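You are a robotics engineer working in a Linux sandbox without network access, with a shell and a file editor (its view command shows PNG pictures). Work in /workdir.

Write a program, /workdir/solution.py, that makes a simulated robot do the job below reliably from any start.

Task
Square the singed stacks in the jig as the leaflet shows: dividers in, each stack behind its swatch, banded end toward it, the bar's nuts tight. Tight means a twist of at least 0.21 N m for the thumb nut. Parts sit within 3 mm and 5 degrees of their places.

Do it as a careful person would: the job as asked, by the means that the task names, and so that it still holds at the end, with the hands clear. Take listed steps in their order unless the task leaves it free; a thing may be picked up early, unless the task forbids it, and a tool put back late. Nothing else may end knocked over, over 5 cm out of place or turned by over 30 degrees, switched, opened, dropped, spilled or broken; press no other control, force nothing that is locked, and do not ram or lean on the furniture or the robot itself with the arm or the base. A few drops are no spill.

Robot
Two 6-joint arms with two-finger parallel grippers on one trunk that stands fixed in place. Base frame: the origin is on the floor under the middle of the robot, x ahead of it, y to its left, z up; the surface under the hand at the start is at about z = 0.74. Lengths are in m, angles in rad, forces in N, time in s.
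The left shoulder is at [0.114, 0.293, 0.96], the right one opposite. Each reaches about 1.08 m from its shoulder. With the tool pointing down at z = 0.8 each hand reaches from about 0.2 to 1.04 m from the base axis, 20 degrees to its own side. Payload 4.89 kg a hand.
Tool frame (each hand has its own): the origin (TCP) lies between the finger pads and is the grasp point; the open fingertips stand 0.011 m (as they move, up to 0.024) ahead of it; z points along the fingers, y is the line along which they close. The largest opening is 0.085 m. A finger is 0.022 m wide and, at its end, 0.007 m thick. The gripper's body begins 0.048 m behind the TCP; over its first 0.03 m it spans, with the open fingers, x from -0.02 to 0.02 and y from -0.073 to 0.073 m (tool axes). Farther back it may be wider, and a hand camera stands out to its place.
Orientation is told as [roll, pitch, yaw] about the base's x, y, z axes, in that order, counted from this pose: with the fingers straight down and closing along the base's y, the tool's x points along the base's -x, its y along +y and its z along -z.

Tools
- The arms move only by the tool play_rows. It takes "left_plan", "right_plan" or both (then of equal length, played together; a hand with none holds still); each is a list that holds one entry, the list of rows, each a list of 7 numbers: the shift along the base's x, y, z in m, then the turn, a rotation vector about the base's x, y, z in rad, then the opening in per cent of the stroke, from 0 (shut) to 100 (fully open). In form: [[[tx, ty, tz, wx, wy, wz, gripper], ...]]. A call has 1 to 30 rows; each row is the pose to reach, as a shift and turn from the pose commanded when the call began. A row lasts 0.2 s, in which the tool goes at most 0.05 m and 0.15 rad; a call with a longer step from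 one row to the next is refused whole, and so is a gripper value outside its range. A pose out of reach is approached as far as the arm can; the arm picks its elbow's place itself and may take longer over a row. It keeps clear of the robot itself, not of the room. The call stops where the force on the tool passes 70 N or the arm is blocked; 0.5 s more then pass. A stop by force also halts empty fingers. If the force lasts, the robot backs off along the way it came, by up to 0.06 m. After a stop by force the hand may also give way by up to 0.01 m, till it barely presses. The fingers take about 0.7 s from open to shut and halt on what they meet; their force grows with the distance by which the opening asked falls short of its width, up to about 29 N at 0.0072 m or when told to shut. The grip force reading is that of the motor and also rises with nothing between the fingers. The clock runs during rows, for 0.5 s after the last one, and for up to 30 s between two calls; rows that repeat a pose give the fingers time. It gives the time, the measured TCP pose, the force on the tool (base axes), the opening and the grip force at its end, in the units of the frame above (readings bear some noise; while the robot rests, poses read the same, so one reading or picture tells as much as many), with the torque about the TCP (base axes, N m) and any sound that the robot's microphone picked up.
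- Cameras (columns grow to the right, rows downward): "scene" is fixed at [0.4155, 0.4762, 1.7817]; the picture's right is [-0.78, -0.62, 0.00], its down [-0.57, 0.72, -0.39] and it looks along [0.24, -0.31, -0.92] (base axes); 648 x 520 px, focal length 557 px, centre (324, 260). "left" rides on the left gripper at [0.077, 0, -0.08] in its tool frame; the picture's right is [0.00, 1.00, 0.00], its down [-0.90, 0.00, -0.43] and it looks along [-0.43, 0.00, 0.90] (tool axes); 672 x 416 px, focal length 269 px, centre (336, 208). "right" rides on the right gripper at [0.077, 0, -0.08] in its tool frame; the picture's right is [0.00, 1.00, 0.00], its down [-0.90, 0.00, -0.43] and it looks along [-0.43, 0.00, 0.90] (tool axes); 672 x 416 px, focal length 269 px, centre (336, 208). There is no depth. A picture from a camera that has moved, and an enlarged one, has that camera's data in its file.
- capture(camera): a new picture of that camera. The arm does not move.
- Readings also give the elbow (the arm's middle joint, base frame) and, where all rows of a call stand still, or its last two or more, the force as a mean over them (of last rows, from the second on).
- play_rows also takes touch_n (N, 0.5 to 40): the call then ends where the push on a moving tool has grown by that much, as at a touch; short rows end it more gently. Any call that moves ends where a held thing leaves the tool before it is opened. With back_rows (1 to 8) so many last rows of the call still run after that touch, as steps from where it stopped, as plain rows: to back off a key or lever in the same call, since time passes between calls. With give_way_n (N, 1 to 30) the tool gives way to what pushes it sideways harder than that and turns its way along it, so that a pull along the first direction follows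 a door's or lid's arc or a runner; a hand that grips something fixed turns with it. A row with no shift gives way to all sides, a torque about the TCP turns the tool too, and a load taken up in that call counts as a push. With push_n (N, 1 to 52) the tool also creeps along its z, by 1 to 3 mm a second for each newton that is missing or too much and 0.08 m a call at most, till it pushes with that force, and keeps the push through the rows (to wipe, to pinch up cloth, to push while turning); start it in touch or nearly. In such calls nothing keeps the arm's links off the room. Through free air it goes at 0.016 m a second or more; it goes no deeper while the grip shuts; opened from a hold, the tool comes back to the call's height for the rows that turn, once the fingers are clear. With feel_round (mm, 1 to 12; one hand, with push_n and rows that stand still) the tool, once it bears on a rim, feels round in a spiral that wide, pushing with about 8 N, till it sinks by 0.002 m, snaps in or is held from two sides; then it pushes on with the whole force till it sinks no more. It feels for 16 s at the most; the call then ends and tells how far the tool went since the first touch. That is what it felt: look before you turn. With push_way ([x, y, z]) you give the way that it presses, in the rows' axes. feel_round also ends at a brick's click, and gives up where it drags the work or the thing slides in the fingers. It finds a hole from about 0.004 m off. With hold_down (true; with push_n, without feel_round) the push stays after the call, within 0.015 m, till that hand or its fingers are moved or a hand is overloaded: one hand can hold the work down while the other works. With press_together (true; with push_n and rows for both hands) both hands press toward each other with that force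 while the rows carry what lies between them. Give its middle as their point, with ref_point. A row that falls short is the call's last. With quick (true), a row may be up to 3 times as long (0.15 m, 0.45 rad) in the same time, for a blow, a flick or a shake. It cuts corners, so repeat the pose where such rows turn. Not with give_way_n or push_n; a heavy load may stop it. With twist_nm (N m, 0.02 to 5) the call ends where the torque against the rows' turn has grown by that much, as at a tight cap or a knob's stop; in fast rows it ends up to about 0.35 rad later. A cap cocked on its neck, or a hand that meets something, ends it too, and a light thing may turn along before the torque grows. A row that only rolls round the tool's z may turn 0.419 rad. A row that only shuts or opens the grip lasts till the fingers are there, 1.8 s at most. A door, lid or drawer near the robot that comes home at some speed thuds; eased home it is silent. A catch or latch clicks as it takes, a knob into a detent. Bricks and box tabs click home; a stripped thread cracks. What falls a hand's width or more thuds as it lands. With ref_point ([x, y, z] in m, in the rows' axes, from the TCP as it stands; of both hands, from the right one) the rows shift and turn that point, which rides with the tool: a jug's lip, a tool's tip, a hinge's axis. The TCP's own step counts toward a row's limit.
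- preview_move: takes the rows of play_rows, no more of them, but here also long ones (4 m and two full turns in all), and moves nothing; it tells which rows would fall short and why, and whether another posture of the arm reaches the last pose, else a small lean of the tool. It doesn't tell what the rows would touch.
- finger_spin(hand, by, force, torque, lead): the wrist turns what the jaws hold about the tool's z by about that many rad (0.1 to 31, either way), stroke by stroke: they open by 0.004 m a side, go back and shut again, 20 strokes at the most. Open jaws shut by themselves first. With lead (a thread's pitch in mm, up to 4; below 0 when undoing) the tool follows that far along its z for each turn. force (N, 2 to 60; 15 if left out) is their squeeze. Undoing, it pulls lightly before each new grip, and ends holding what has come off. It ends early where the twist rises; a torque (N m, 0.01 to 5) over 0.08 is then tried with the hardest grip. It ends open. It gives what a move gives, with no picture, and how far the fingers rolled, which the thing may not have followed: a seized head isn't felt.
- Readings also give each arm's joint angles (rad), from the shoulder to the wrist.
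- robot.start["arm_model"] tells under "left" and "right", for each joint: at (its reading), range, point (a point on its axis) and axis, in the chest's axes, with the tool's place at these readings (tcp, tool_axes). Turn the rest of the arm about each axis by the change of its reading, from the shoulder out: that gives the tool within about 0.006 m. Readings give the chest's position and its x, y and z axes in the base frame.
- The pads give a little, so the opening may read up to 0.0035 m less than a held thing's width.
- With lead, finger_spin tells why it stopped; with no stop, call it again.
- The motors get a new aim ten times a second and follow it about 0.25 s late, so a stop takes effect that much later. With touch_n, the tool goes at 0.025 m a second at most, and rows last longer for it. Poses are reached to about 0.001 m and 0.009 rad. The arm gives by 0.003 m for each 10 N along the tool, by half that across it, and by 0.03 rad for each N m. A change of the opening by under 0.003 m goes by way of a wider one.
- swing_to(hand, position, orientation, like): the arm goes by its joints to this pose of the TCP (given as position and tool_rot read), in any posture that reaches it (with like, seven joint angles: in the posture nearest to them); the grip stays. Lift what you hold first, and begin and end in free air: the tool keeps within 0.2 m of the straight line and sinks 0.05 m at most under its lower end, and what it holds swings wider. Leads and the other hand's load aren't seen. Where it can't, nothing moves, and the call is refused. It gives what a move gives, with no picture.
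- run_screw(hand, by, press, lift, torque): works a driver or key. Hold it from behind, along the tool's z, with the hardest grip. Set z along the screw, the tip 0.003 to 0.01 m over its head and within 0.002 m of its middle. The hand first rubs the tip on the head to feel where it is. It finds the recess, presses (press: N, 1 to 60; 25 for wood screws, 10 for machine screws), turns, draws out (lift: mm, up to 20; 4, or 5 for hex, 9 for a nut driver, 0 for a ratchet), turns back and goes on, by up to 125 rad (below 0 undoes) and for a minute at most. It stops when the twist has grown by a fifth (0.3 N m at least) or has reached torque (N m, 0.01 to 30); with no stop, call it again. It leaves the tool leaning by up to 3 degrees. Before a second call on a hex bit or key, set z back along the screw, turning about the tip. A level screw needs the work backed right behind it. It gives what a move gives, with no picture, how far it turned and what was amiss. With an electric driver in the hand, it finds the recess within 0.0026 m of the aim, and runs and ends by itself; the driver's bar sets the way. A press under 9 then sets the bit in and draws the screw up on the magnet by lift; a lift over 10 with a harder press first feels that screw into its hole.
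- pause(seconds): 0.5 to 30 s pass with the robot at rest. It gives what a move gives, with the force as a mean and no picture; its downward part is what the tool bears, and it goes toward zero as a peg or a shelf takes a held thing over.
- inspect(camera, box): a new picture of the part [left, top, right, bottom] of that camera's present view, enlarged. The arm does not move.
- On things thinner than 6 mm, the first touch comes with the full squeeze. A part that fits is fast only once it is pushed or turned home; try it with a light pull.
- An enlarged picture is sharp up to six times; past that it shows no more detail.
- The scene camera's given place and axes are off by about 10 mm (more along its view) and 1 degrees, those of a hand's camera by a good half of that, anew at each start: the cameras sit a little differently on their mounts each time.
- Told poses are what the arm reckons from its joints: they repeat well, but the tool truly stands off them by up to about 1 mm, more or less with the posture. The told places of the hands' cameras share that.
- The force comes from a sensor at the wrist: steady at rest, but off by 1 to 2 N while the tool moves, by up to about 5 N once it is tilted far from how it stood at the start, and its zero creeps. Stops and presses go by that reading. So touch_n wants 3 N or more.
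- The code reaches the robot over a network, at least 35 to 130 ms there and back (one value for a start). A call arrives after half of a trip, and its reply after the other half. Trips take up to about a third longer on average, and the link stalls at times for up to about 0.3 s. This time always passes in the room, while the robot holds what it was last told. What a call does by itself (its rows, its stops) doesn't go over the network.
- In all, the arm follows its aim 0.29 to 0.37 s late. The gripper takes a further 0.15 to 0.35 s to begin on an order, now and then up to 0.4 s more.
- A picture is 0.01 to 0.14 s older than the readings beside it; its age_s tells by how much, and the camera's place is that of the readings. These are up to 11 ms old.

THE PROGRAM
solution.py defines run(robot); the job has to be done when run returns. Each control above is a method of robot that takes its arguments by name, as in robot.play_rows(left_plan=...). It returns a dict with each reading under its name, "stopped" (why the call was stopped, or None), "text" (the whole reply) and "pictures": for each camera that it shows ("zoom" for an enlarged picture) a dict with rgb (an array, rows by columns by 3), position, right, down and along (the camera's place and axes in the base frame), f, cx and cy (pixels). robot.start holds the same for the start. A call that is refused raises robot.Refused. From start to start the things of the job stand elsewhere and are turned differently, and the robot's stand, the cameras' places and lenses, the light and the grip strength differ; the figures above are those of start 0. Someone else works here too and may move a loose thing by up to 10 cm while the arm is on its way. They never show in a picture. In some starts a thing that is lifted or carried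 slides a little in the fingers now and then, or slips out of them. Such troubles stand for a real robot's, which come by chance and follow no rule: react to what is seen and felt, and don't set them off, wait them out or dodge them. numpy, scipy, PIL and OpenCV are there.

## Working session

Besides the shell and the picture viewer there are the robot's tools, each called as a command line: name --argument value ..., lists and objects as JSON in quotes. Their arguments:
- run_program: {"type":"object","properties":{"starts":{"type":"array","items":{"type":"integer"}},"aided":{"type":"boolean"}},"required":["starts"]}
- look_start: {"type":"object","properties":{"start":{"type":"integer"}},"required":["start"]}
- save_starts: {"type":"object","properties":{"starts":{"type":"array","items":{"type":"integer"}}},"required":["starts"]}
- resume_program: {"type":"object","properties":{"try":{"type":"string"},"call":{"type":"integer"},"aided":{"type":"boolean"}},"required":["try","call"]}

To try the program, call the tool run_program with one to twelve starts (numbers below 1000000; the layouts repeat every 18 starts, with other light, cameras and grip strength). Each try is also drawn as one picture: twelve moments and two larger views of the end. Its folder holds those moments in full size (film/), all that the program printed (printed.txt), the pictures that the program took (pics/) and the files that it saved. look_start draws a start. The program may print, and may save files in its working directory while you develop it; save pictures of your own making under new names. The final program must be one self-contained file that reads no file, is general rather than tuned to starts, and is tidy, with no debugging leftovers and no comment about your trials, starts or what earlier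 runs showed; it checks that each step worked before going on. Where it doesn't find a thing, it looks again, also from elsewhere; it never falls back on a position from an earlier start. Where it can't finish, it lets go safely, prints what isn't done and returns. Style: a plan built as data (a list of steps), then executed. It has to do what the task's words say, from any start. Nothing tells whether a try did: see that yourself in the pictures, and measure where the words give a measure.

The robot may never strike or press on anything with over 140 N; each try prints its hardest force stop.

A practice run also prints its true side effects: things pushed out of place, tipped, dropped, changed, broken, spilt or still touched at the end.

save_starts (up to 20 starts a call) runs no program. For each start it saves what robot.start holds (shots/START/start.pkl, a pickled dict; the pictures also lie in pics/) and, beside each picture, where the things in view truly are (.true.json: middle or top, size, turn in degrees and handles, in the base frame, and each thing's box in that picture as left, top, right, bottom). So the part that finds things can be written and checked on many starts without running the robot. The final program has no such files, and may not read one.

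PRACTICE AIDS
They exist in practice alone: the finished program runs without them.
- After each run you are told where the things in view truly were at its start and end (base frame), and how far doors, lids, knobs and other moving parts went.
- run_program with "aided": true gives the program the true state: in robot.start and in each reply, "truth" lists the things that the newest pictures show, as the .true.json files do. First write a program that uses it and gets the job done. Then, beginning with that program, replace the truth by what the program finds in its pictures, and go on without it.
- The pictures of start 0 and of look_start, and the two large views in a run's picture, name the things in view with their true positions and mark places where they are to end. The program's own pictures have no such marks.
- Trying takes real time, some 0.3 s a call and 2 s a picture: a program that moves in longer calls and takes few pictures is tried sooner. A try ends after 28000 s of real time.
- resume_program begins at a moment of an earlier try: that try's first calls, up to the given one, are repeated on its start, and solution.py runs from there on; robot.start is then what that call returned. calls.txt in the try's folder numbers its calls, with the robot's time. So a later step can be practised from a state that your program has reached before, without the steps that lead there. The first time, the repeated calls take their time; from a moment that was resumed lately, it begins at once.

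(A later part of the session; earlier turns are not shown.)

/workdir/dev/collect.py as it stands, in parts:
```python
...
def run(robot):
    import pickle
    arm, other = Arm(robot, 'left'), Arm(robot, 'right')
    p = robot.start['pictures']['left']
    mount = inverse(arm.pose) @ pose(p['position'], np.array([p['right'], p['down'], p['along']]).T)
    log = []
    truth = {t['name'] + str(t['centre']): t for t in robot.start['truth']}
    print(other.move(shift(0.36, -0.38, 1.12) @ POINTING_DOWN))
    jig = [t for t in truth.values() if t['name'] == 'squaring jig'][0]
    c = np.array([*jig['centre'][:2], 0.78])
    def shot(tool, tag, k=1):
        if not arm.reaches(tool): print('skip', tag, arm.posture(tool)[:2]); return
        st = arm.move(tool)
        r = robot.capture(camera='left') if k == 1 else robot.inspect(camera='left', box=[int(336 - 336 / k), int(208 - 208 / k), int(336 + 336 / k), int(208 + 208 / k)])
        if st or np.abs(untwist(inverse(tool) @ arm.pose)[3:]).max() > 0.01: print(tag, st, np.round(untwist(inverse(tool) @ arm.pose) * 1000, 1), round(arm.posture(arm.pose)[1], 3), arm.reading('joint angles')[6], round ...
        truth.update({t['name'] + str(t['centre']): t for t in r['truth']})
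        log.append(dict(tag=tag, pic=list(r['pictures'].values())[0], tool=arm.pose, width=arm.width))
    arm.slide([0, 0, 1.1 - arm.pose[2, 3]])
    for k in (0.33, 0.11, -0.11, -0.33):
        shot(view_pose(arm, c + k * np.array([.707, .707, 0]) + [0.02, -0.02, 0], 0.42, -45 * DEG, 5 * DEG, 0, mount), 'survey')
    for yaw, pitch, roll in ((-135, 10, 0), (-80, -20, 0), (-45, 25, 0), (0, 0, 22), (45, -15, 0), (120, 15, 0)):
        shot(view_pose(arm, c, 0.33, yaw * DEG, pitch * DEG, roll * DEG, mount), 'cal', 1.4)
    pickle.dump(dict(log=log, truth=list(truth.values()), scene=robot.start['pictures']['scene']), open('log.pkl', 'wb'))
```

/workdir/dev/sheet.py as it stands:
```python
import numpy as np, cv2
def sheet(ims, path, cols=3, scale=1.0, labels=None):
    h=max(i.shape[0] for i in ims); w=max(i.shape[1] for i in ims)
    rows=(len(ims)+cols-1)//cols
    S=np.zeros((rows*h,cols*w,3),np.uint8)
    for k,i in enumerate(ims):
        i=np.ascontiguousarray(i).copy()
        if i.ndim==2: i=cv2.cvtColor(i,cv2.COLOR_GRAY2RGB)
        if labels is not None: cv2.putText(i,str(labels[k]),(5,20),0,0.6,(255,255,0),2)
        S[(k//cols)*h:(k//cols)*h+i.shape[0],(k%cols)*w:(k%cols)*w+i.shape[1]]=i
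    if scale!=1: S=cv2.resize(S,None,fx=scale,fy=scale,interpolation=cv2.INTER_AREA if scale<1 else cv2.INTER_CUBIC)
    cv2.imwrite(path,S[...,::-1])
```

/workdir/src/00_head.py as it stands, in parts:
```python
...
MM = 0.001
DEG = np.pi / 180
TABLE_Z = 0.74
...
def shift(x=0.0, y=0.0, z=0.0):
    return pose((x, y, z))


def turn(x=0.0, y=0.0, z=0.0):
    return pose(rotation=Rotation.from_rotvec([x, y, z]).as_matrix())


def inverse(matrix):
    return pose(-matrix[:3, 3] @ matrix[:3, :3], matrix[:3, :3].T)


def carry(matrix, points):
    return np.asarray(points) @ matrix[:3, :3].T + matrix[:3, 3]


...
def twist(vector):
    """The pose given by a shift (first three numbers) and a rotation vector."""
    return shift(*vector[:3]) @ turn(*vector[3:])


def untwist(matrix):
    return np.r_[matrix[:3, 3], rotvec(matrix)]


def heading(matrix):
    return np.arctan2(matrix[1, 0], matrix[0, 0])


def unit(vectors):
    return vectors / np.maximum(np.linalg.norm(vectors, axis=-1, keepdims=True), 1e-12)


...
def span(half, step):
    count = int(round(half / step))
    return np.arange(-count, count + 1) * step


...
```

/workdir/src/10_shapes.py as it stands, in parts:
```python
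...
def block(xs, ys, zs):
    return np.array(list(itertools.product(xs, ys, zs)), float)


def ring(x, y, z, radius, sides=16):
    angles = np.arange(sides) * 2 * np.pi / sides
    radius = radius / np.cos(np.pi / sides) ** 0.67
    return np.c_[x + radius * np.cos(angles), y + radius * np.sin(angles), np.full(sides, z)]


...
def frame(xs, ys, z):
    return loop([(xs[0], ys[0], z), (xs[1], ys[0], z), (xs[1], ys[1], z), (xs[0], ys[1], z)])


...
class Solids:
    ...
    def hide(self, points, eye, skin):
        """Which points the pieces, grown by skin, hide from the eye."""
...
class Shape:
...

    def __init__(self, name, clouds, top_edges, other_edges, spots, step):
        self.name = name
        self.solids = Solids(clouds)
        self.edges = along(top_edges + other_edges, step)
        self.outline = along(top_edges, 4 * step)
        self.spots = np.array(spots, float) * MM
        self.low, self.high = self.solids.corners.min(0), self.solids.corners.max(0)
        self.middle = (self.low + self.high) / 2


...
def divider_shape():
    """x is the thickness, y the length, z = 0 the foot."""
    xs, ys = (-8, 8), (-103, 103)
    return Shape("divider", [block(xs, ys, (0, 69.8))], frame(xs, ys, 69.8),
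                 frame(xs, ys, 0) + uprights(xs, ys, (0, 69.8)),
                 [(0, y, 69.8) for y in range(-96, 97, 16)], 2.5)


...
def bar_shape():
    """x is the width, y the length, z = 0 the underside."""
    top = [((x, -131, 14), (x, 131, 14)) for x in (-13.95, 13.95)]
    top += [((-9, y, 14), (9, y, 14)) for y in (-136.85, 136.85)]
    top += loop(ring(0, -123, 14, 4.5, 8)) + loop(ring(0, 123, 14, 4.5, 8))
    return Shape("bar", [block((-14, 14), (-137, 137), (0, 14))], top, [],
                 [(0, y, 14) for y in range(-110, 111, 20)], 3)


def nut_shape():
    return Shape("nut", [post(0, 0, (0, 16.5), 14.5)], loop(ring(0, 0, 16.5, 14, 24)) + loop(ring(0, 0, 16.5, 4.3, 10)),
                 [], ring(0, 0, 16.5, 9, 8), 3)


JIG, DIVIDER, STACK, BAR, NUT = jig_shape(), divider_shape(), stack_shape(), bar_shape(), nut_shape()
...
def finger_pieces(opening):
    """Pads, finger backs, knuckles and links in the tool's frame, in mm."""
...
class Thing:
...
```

View /workdir/tmp/a.png

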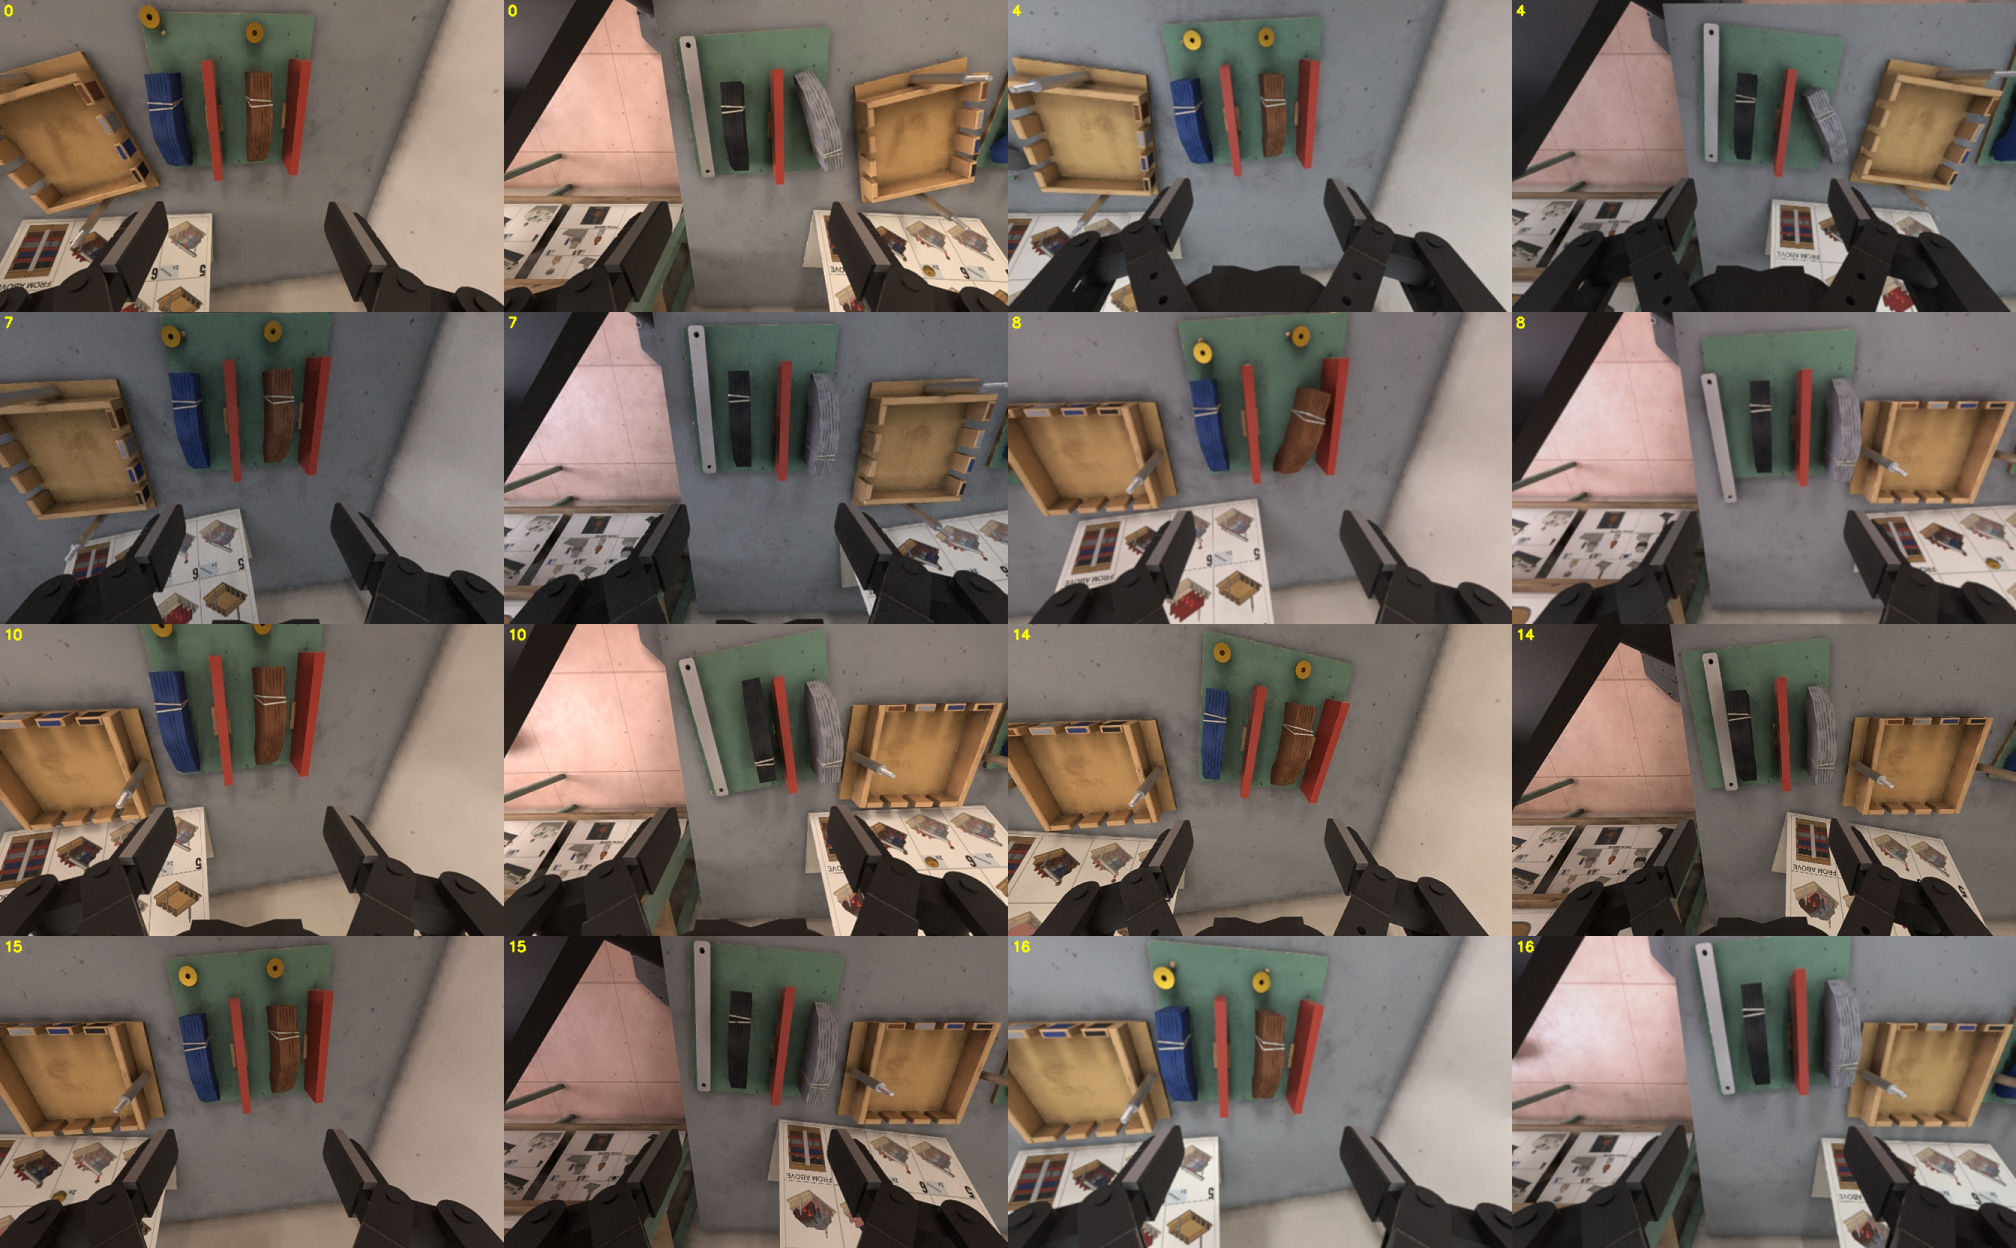

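```bash
cd /workdir/src; cat > 20_vision.py <<'E'
# ------------------------------------------------------------------ vision

def camera_pose(picture):
    axes = np.array([picture["right"], picture["down"], picture["along"]]).T
    return pose(picture["position"], Rotation.from_matrix(axes).as_matrix())


@dataclass
class Camera:
    """The hand camera's told place on the tool, how far it truly is from there, and its idea of grey."""
    mount: np.ndarray
    error: np.ndarray = field(default_factory=pose)
    grey: np.ndarray = field(default_factory=lambda: np.full(3, 120.0))


class View:
    """One picture, with its edges sorted by direction."""

    DIRECTIONS = 12

    def __init__(self, picture, camera, opening):
        self.camera, self.told = camera, camera_pose(picture)
        self.focal, self.centre = picture["f"], np.array([picture["cx"], picture["cy"]]) - 0.5
        self.rgb = np.asarray(picture["rgb"], np.float32)
        self.size = np.array(self.rgb.shape[1::-1])
        self.fingers = [cloud * MM for cloud in finger_pieces(opening) + [block((-19, 19), (-32, 32), (-85, -49))]]
        tones = np.log(self.rgb + 25)
        self.tones = cv2.GaussianBlur(tones, (0, 0), 0.7)
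        self.gaps, self.grain = self.edge_gaps(cv2.GaussianBlur(tones, (0, 0), 1.0))
        self.cache = {}

    @classmethod
    def edge_gaps(cls, tones):
        """For each direction, every pixel's distance to the nearest edge that runs that way."""
        dx, dy = (cv2.Sobel(tones, cv2.CV_32F, *order) / 8 for order in ((1, 0), (0, 1)))
        channel = (dx ** 2 + dy ** 2).argmax(2)[..., None]
        dx, dy = (np.take_along_axis(slope, channel, 2)[..., 0] for slope in (dx, dy))
        grain = float(np.percentile(np.hypot(dx, dy), 30))
        level = max(0.012, 2.6 * grain) * 4000
        edges = cv2.Canny(np.int16(dx * 4000), np.int16(dy * 4000), level, 1.6 * level, L2gradient=True) > 0
        runs = np.arctan2(dx, -dy)
        gaps = [cv2.distanceTransform(np.uint8(~(edges & (np.cos(2 * (runs - way)) > np.cos(40 * DEG)))), cv2.DIST_L2, 3)
                for way in np.arange(cls.DIRECTIONS) * np.pi / cls.DIRECTIONS]
        return np.minimum(gaps, 250).astype(np.float16), grain

    @property
    def pose(self):
        return self.told @ self.camera.error

    @property
    def eye(self):
        return self.pose[:3, 3]

    @property
    def tool(self):
        return self.told @ inverse(self.camera.mount)

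    def pixels(self, seen):
        """Picture places of points given in the camera's frame."""
        return seen[..., :2] / np.maximum(seen[..., 2:], 0.005) * self.focal + self.centre

    def project(self, points):
        return self.pixels(carry(inverse(self.pose), points))

    def on_plane(self, pixels, height):
        rays = np.c_[(pixels - self.centre) / self.focal, np.ones(len(pixels))] @ self.pose[:3, :3].T
        return self.eye + rays * (height - self.eye[2]) / np.minimum(rays[:, 2:], -1e-3)

    def remembered(self, name, make):
        key = name, self.camera.error.tobytes(), self.camera.grey.tobytes()
        if key not in self.cache:
            self.cache[key] = make()
        return self.cache[key]

    def free_pixels(self):
        """The picture without its border and without the fingers."""
        free = np.zeros(self.rgb.shape[:2], np.uint8)
        free[4:-4, 4:-4] = 1
        for cloud in self.fingers:
            outline = cv2.convexHull(np.int32(self.project(carry(self.tool, cloud))))
            cv2.fillConvexPoly(free, outline, 0)
            cv2.polylines(free, [outline], True, 0, int(self.focal / 35))
        return free > 0

    def lookup(self, pixels):
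        """Rows and columns for picture places, and whether the picture shows them."""
        columns, rows = np.moveaxis(np.clip(pixels + 0.5, 0, self.size - 1).astype(np.intp), -1, 0)
        return rows, columns, self.remembered("free", self.free_pixels)[rows, columns]

    def likeness(self, colour):
        return self.remembered(colour, lambda: likeness(cv2.blur(self.rgb, (3, 3)), self.camera.grey, colour))

    def edge_misses(self, seen, tangents):
        """How far edge points (camera frame) lie from like edges in the picture: in px, in m, and if shown."""
        rows, columns, shown = self.lookup(self.pixels(seen))
        runs = tangents[..., :2] * seen[..., 2:] - seen[..., :2] * tangents[..., 2:]
        way = np.rint(np.arctan2(runs[..., 1], runs[..., 0]) * self.DIRECTIONS / np.pi).astype(np.intp)
        gaps = self.gaps[way % self.DIRECTIONS, rows, columns].astype(np.float32)
        return gaps, gaps * seen[..., 2] / self.focal, shown

    def visible_edges(self, thing, others):
        """The thing's edge points that nothing hides, and their directions, in its own frame."""
        points, tangents = thing.shape.edges
        keep = np.flatnonzero(self.lookup(self.project(carry(thing.pose, points)))[2])
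        for other in [thing] + [other for other in others if other is not thing]:
            local = inverse(other.pose)
            skin = -0.5 * MM if other is thing else 1 * MM
            keep = keep[~other.shape.solids.hide(carry(local @ thing.pose, points[keep]), carry(local, self.eye), skin)]
        return points[keep], tangents[keep]

    def match_edges(self, place, points, tangents, radius):
        """Finds the picture's edge within radius of each point: the points, their pixels, the normals there."""
        seen = carry(inverse(self.pose) @ place, points)
        pixels = self.pixels(seen)
        runs = unit(self.project(carry(place, points + 1e-4 * tangents)) - pixels)
        normals = np.c_[-runs[:, 1], runs[:, 0]]
        radii = np.clip(radius * self.focal / seen[:, 2], 1.5, 14)
        steps = span(np.ceil(radii.max()) + 1.5, 0.5)
        grid = (pixels[:, None, None] + steps[:, None, None] * normals[:, None, None]
                + np.arange(-2, 3)[:, None] * runs[:, None, None]).reshape(len(points), -1, 2).astype(np.float32)
        profiles = cv2.remap(self.tones, grid[..., 0], grid[..., 1], cv2.INTER_CUBIC, borderMode=cv2.BORDER_REPLICATE)
        profiles = np.exp(profiles.reshape(len(points), len(steps), 5, 3).mean(2))
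        slopes = np.linalg.norm((profiles[:, 2:] - profiles[:, :-2]) / profiles.mean(1, keepdims=True), axis=2)
        before, peak, after = slopes[:, :-2], slopes[:, 1:-1], slopes[:, 2:]
        floor = max(0.014, 2 * self.grain)
        merit = ((peak >= before) & (peak > after) & (peak > floor)) * np.sqrt(np.minimum(peak, 0.2))
        merit = merit * np.exp(-(steps[2:-2] / radii[:, None]) ** 2) * (np.abs(steps[2:-2]) <= radii[:, None])
        best = np.arange(len(points)), merit.argmax(1)
        offsets = steps[2:-2][best[1]] + 0.25 * (before - after)[best] / np.minimum((before - 2 * peak + after)[best], -1e-9)
        found = merit[best] > 0
        return points[found], (pixels + offsets[:, None] * normals)[found], normals[found]


def likeness(rgb, grey, colour):
    """How well pixels pass for a named colour, from 0 to 1, going by their tint against grey."""
    red, green, blue = np.moveaxis(np.log((rgb + 6) / (grey + 6)), -1, 0)
    features = red - green, green - blue, (red + green + blue) / 3
    outside = [np.maximum(low - value, value - high) / soft
               for value, (low, high), soft in zip(features, COLOURS[colour], (0.08, 0.08, 0.2))]
    return np.clip(1 - np.max(outside, 0), 0, 1).astype(np.float32)


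# Ranges of log(red / green), log(green / blue) and log brightness.
COLOURS = {
    "red": ((0.65, 2.0), (-0.2, 0.4), (-2.0, 0.5)),
    "blue": ((-1.0, -0.15), (-1.3, -0.35), (-2.0, 0.5)),
    "brown": ((0.3, 0.65), (0.2, 0.65), (-1.8, -0.1)),
    "black": ((-0.15, 0.15), (-0.2, 0.15), (-3.0, -0.75)),
    "grey": ((-0.08, 0.1), (-0.15, 0.08), (-0.55, 0.8)),
    "steel": ((-0.08, 0.1), (-0.15, 0.1), (-0.7, 1.2)),
    "brass": ((0.0, 0.5), (0.75, 2.5), (-1.5, 1.0)),
    "wooden": ((0.15, 0.45), (0.25, 0.8), (-0.9, 0.7)),
    "green": ((-0.6, -0.15), (0.05, 0.4), (-1.0, 0.5)),
}


def edge_rows(view, place, points, pixels, normals):
    """Misses in px, and how they change as the thing (own frame) or the camera (own frame) moves."""
    relative = inverse(view.pose) @ place
    seen = carry(relative, points)
    misses = ((pixels - view.pixels(seen)) * normals).sum(1)
    pull = np.c_[normals, -(normals * seen[:, :2]).sum(1) / seen[:, 2]] * view.focal / seen[:, 2:]
    own = pull @ relative[:3, :3]
    return misses, np.c_[own, np.cross(points, own)], -np.c_[pull, np.cross(seen, pull)]


def solve(misses, slopes, scale, prior_misses, prior_slopes):
    """One robust least-squares step, held by a prior."""
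    weights = EDGE_WEIGHT / (1 + (misses / scale) ** 2)
    return np.linalg.solve(slopes.T @ (slopes * weights[:, None]) + prior_slopes.T @ prior_slopes,
                           slopes.T @ (misses * weights) + prior_slopes.T @ prior_misses)


EDGE_WEIGHT = 0.5


def freedom(x, y, z, about_x, about_y, about_z):
    """How far a thing may be from where it is expected, in its own frame: mm, then degrees."""
    return np.array([x * MM, y * MM, z * MM, about_x * DEG, about_y * DEG, about_z * DEG])


STANDING = freedom(20, 20, 1.0, 0.3, 0.3, 10)
FREE = freedom(20, 20, 10, 6, 6, 10)


def fit(thing, views, others, leeway=STANDING, expected=None, radii=(3, 1.6, 0.9)):
    """Moves the thing's pose onto the edges in the views. Returns the share of its edges that they show."""
    expected = thing.pose if expected is None else expected
    for radius in radii:
        visible = [(view, *view.visible_edges(thing, others)) for view in views]
        visible = [entry for entry in visible if len(entry[1]) >= 6]
        if not visible:
            return 0.0
        for _ in range(2):
            matches = [(view, view.match_edges(thing.pose, *edges, radius * MM)) for view, *edges in visible]
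            for _ in range(3):
                misses, slopes, _ = map(np.concatenate, zip(*(edge_rows(view, thing.pose, *match) for view, match in matches)))
                step = solve(misses, slopes, 0.2 + 0.4 * radius, -untwist(inverse(expected) @ thing.pose) / leeway,
                             np.diag(1 / leeway))
                thing.pose = thing.pose @ twist(step)
    return support(thing, views, others)


def support(thing, views, others):
    """The share of the thing's visible edge points that lie on an edge in the pictures."""
    hits = []
    for view in views:
        points, tangents = view.visible_edges(thing, others)
        relative = inverse(view.pose) @ thing.pose
        in_pixels, in_metres, _ = view.edge_misses(carry(relative, points), tangents @ relative[:3, :3].T)
        hits.append((in_pixels < 1.2) | (in_metres < 0.7 * MM))
    hits = np.concatenate(hits)
    return hits.sum() / max(len(hits), 15)


def rate(shape, colour, places, views, slack, stride=1):
    """How well each of many poses agrees with the views' edges and colours, from 0 to 1."""
    points, tangents = (values[::stride].astype(np.float32) for values in shape.outline)
    spots = shape.spots[::stride].astype(np.float32)
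    totals = np.zeros((4, len(places)), np.float32)
    for view in views:
        relative = (inverse(view.pose) @ places).astype(np.float32)
        axes, origins = relative[:, :3, :3].transpose(0, 2, 1), relative[:, None, :3, 3]
        _, misses, shown = view.edge_misses(points @ axes + origins, tangents @ axes)
        rows, columns, spotted = view.lookup(view.pixels(spots @ axes + origins))
        totals += [(np.clip(1 - misses / slack, 0, 1) * shown).sum(1), shown.sum(1),
                   (view.likeness(colour)[rows, columns] * spotted).sum(1), spotted.sum(1)]
    edges = totals[0] / np.maximum(totals[1], 0.5 * len(points) * min(len(views), 2))
    return edges * (0.2 + 0.8 * totals[2] / np.maximum(totals[3], 2))


def nudges(*ranges):
    """All poses on a grid of shifts along and turns about x, y and z."""
    grid = np.array(list(itertools.product(*(np.atleast_1d(values) for values in ranges))), float)
    places = np.tile(np.eye(4), (len(grid), 1, 1))
    places[:, :3, 3], places[:, :3, :3] = grid[:, :3], Rotation.from_rotvec(grid[:, 3:]).as_matrix()
    return places


def climb(shape, colour, place, views, step):
    """Improves a pose on the level by trying ever smaller shifts and turns."""
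    lever = max(shape.high[:2].max(), 0.05)
    for size in (step, step / 2, step / 4):
        tries = shift(*place[:3, 3]) @ nudges(span(2 * size, size), span(2 * size, size), 0, 0, 0,
                                              span(2 * size / lever, size / lever)) @ pose(rotation=place[:3, :3])
        scores = rate(shape, colour, tries, views, max(3 * size, 3 * MM))
        place = tries[scores.argmax()]
    return scores.max(), place


def search(shape, colour, views, cells, stances, count):
    """The best distinct poses of a shape, as (score, pose), over cells (x, y) and stances at any heading."""
    places = []
    for stance in stances:
        crown = np.c_[cells, np.full(len(cells), carry(stance, shape.spots)[:, 2].max())]
        votes = np.zeros((2, len(cells)))
        for view in views:
            rows, columns, shown = view.lookup(view.project(crown))
            votes += [cv2.dilate(view.likeness(colour), np.ones((5, 5)))[rows, columns] * shown, shown]
        spots = np.tile(np.eye(4), (len(cells), 1, 1))
        spots[:, :2, 3] = cells
        spots = spots[votes[0] > 0.6 * np.maximum(votes[1], 1)]
        for angle in np.arange(0, shape.period, 6) * DEG:
            tries = spots @ turn(z=angle) @ stance
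            if len(tries) > 300:
                rough = rate(shape, colour, tries, views, 9 * MM, len(shape.outline[0]) // 7)
                tries = tries[np.argsort(-rough)[:300]]
            places.append(tries)
    places = np.concatenate(places)
    if not len(places):
        return []
    scores = rate(shape, colour, places, views, 9 * MM)
    found = []
    while len(found) < count and scores.max() > 0.15:
        best = places[scores.argmax()]
        found.append(climb(shape, colour, best, views, 3 * MM))
        near = np.linalg.norm(places[:, :3, 3] - best[:3, 3], axis=1) < 20 * MM
        aligned = (places[:, :3, :3] * best[:3, :3]).sum((1, 2)) > 2.85
        scores[near & (aligned | (shape is NUT))] = 0
    return sorted(found, key=lambda entry: -entry[0])


def calibrate(jig, views, others):
    """Finds the camera's error from views of the jig from many sides. Returns the misses left, in px."""
    camera, sightings = views[0].camera, []
    for view in views:
        copy = Thing(JIG, jig.colour, climb(JIG, jig.colour, jig.pose, [view], 6 * MM)[1])
        if fit(copy, [view], others, freedom(20, 20, 20, 1.5, 1.5, 10), radii=(4, 3, 1.6, 0.9)) > 0.4:
            sightings.append((view, view.match_edges(copy.pose, *view.visible_edges(copy, others), 0.9 * MM)))
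    if len(sightings) < 4:
        return np.inf
    leeway = np.r_[freedom(50, 50, 20, 0.5, 0.5, 30), freedom(10, 10, 10, 1.5, 1.5, 1.5)]
    level = shift(*jig.pose[:2, 3], TABLE_Z) @ turn(z=heading(jig.pose))
    for scale in (20, 8, 3, 1.5, 1, 1, 1):
        rows = [edge_rows(view, jig.pose, *match) for view, match in sightings]
        misses, of_jig, of_camera = map(np.concatenate, zip(*rows))
        step = solve(misses, np.c_[of_jig, of_camera], scale,
                     -np.r_[untwist(inverse(level) @ jig.pose), untwist(camera.error)] / leeway, np.diag(1 / leeway))
        jig.pose, camera.error = jig.pose @ twist(step[:6]), camera.error @ twist(step[6:])
    return max(np.median(np.abs(row[0])) for row in rows)


E
python3 - <<'E'
s=open('10_shapes.py').read()
s=s.replace("def __init__(self, name, clouds, top_edges, other_edges, spots, step):\n        self.name = name","def __init__(self, name, clouds, top_edges, other_edges, spots, step, period=360):\n        self.name, self.period = name, period")
s=s.replace("range(-96, 97, 16)], 2.5)","range(-96, 97, 16)], 2.5, 180)").replace("range(-110, 111, 20)], 3)","range(-110, 111, 20)], 3, 180)").replace("ring(0, 0, 16.5, 9, 8), 3)","ring(0, 0, 16.5, 9, 8), 3, 1)")
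open('10_shapes.py','w').write(s)
E
cat > ../dev/lib.py <<'E'
import glob, pickle, time, sys, json
for _f in sorted(glob.glob('/workdir/src/[0-9]*.py')): exec(compile(open(_f).read(), _f, 'exec'))
from sheet import sheet
np.set_printoptions(precision=2, suppress=True, linewidth=170)
KIND={'squaring jig':(JIG,'wooden'),'divider':(DIVIDER,'red'),'clamp bar':(BAR,'steel'),'thumb nut':(NUT,'brass')}
for _c in('black','blue','grey','brown'): KIND[_c+' lining stack']=(STACK,_c)
def true_things(T):
    out=[]
    for t in T:
        if t['name'] in KIND:
            sh,c=KIND[t['name']]
            out.append(Thing(sh,c,shift(*t['centre'][:2],t['centre'][2]-t['size'][2]/2)@turn(z=(t['yaw']+(90 if sh is BAR else 0))*DEG)))
    return out
def overlay(view,things,gain=1.0):
    im=np.clip(view.rgb*gain,0,255).astype(np.uint8)
    for t in things:
        p,_=view.visible_edges(t,things)
        for u in view.project(carry(t.pose,p)): im[int(round(u[1])),int(round(u[0]))]=(0,255,0)
    return im
E
cat > ../dev/t1.py <<'E'
from lib import *
stats={}; ims=[]
for s in (0,4,7,8,10,14,15,16):
    D=pickle.load(open(f'../runs/008_start{s}/log.pkl','rb')); L=D['log']; T=true_things(D['truth'])
    m=[inverse(l['tool'])@camera_pose(l['pic']) for l in L]
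    cam=Camera(m[0]@twist(np.mean([untwist(inverse(m[0])@x) for x in m],0)))
    t0=time.time(); V=[View(l['pic'],cam,l['width']) for l in L]; t1=time.time()
    px=np.concatenate([v.rgb[40:200:4,::4].reshape(-1,3) for v in V[:4]]); lg=np.log(px+6)
    k=(np.abs(lg[:,0]-lg[:,1])<0.2)&(np.abs(lg[:,2]-lg[:,1])<0.2); cam.grey=np.median(px[k],0)
    jig=[t for t in T if t.shape is JIG][0]; j0=jig.pose.copy()
    r=calibrate(jig,V[4:],[]); t2=time.time()
    print(s,'mount',cam.mount[:3,3]*1e3,'err',untwist(cam.error)*1e3,'res %.2f'%r,'jig',untwist(inverse(j0)@jig.pose)*1e3,'grey',cam.grey,'t %.1f %.1f'%(t1-t0,t2-t1),'grain %.4f'%V[0].grain)
    o=''
    for t in T:
        p0=t.pose.copy(); _,t.pose=climb(t.shape,t.colour,t.pose,V[:4],2*MM); q=fit(t,V[:4],T,FREE if t.shape is STACK else STANDING)
        o+=f' {t.colour} {q:.2f} {np.linalg.norm(untwist(inverse(p0)@t.pose)[:3])*1e3:.1f}|'
        for v in V:
            X=carry(t.pose,t.shape.spots); r_,c_,sh=v.lookup(v.project(X))
            for u in T: sh&=~u.shape.solids.hide(carry(inverse(u.pose),X),carry(inverse(u.pose),v.eye),-1e-3 if u is t else 2e-3)
            if (v in V[:4] or t.shape is JIG): stats.setdefault(t.colour,[]).append(np.log((cv2.blur(v.rgb,(3,3))[r_[sh],c_[sh]]+6)/(cam.grey+6)))
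    print('  ',o)
    if s in(7,8): ims+=[overlay(V[3],T),np.uint8(V[3].gaps.min(0)>0)*255]
for c,x in stats.items():
    x=np.concatenate(x); f=np.c_[x[:,0]-x[:,1],x[:,1]-x[:,2],x.mean(1)]
    print(c,len(x),*np.percentile(f,[1,10,50,90,99],axis=0).T)
sheet(ims,'../tmp/a.png',2)
E
cd ../dev; python3 t1.py
```

```text
0 mount [ 76.67   0.08 -80.05] err [  5.6   -7.35   1.35 -29.59  -8.   -12.77] res 3.50 jig [ -1.14   0.31   0.47 -12.44   6.68   9.84] grey [113. 105.  97.] t 1.0 0.6 grain 0.0035
    wooden 0.52 3.8| black 0.56 6.9| blue 0.62 4.7| grey 0.51 5.0| brown 0.76 5.9| red 0.92 3.8| red 0.67 4.2| red 0.53 5.1| steel 0.59 6.7| brass 0.89 5.2| brass 0.75 5.4|
4 mount [ 76.32   0.24 -76.59] err [0. 0. 0. 0. 0. 0.] res inf jig [0. 0. 0. 0. 0. 0.] grey [117. 118. 121.] t 1.0 0.6 grain 0.0050
    wooden 0.42 7.3| black 0.47 7.0| blue 0.30 7.3| grey 0.31 7.7| brown 0.40 9.8| red 0.29 3.9| red 0.36 3.8| red 0.43 5.9| steel 0.59 6.6| brass 0.49 4.4| brass 0.35 6.1|
7 mount [ 77.2   -0.13 -80.02] err [-3.43  2.97 -0.95  3.86  1.96  7.66] res 0.28 jig [-0.18  0.14  1.71 -0.99  1.77 -3.05] grey [87. 88. 91.] t 0.9 0.6 grain 0.0078
    wooden 0.75 0.3| black 0.88 0.5| blue 0.83 0.4| grey 0.79 0.5| brown 0.78 0.6| red 0.92 0.6| red 0.90 0.9| red 0.92 0.8| steel 0.99 0.8| brass 0.97 0.6| brass 0.99 0.6|
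8 mount [ 77.11  -0.26 -80.04] err [-4.24 -1.53 -2.39 -2.33 -4.88  6.31] res 0.41 jig [1.37 0.54 1.63 0.25 0.08 0.65] grey [113. 112. 108.] t 0.9 0.6 grain 0.0040
    wooden 0.76 0.6| black 0.84 2.1| blue 0.83 1.2| grey 0.81 0.8| brown 0.79 0.9| red 0.94 0.5| red 0.89 0.6| red 0.87 1.9| steel 0.98 1.4| brass 0.90 0.8| brass 0.93 1.5|
10 mount [ 77.93   0.38 -79.7 ] err [ 2.43  8.51  1.62 -4.78 -6.05 14.45] res 1.07 jig [-0.54 -0.79  0.41 -0.69 -2.27 -5.52] grey [119. 111. 103.] t 0.9 0.7 grain 0.0035
    wooden 0.76 0.6| black 0.85 2.1| blue 0.83 1.3| grey 0.81 2.4| brown 0.82 2.0| red 0.91 1.9| red 0.93 1.7| red 0.85 2.3| steel 1.00 2.6| brass 1.00 1.2| brass 0.97 1.5|
14 mount [ 75.05   0.36 -75.47] err [0. 0. 0. 0. 0. 0.] res inf jig [0. 0. 0. 0. 0. 0.] grey [111. 106.  98.] t 1.0 0.6 grain 0.0054
    wooden 0.39 3.2| black 0.44 7.0| blue 0.35 7.3| grey 0.36 9.6| brown 0.45 5.3| red 0.39 7.9| red 0.37 9.7| red 0.40 5.4| steel 0.58 4.5| brass 0.15 4.0| brass 0.13 6.0|
15 mount [ 77.04  -0.04 -80.  ] err [ 1.09  1.23 -0.91 -7.18 -0.59  1.44] res 0.25 jig [ 0.89 -0.51  0.94 -0.16 -0.15 -3.22] grey [97. 95. 86.] t 1.0 0.6 grain 0.0050
    wooden 0.82 0.3| black 0.87 1.9| blue 0.85 1.3| grey 0.83 0.7| brown 0.85 1.3| red 0.93 1.9| red 0.94 1.9| red 0.93 1.6| steel 0.99 1.4| brass 1.00 1.3| brass 0.99 1.1|
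16 mount [ 77.09   0.43 -79.99] err [-1.87  5.27  6.66  1.89  3.31 -2.88] res 1.50 jig [-1.13 -0.93  0.83 -2.54  1.83 -0.99] grey [132. 133. 135.] t 0.9 0.7 grain 0.0038
    wooden 0.74 0.5| black 0.84 1.6| blue 0.82 1.6| grey 0.82 1.6| brown 0.83 1.0| red 0.89 2.0| red 0.92 1.7| red 0.91 1.5| steel 1.00 2.2| brass 0.83 1.1| brass 0.92 0.8|
wooden 1639 [-0.01  0.2   0.24  0.26  0.3 ] [-0.01  0.27  0.34  0.4   0.42] [-0.41 -0.05  0.14  0.3   0.37]
black 271 [-0.2  -0.05  0.01  0.06  0.08] [-0.11 -0.08 -0.04  0.02  0.11] [-1.81 -1.37 -1.16 -0.85 -0.19]
blue 358 [-0.35 -0.31 -0.26 -0.18  0.84] [-0.57 -0.54 -0.5  -0.24  0.14] [-1.07 -0.79 -0.66 -0.44  0.01]
grey 360 [-0.22 -0.    0.02  0.07  0.83] [-0.07 -0.06 -0.03 -0.01  0.19] [-1.03 -0.17 -0.    0.13  0.21]
brown 270 [-0.19  0.15  0.4   0.45  0.9 ] [0.07 0.17 0.31 0.36 0.4 ] [-0.95 -0.8  -0.67 -0.48 -0.25]
red 808 [-0.22  0.1   0.89  0.95  0.99] [-0.03  0.07  0.14  0.2   0.38] [-1.65 -0.52 -0.37 -0.24  0.01]
steel 147 [0.01 0.02 0.05 0.08 0.11] [-0.09 -0.07 -0.02  0.01  0.02] [-0.84  0.16  0.27  0.46  0.58]
brass 306 [-0.21 -0.04  0.3   0.34  0.36] [0.11 0.22 1.06 1.14 1.34] [-1.29 -0.43 -0.27 -0.03  0.2 ]
```

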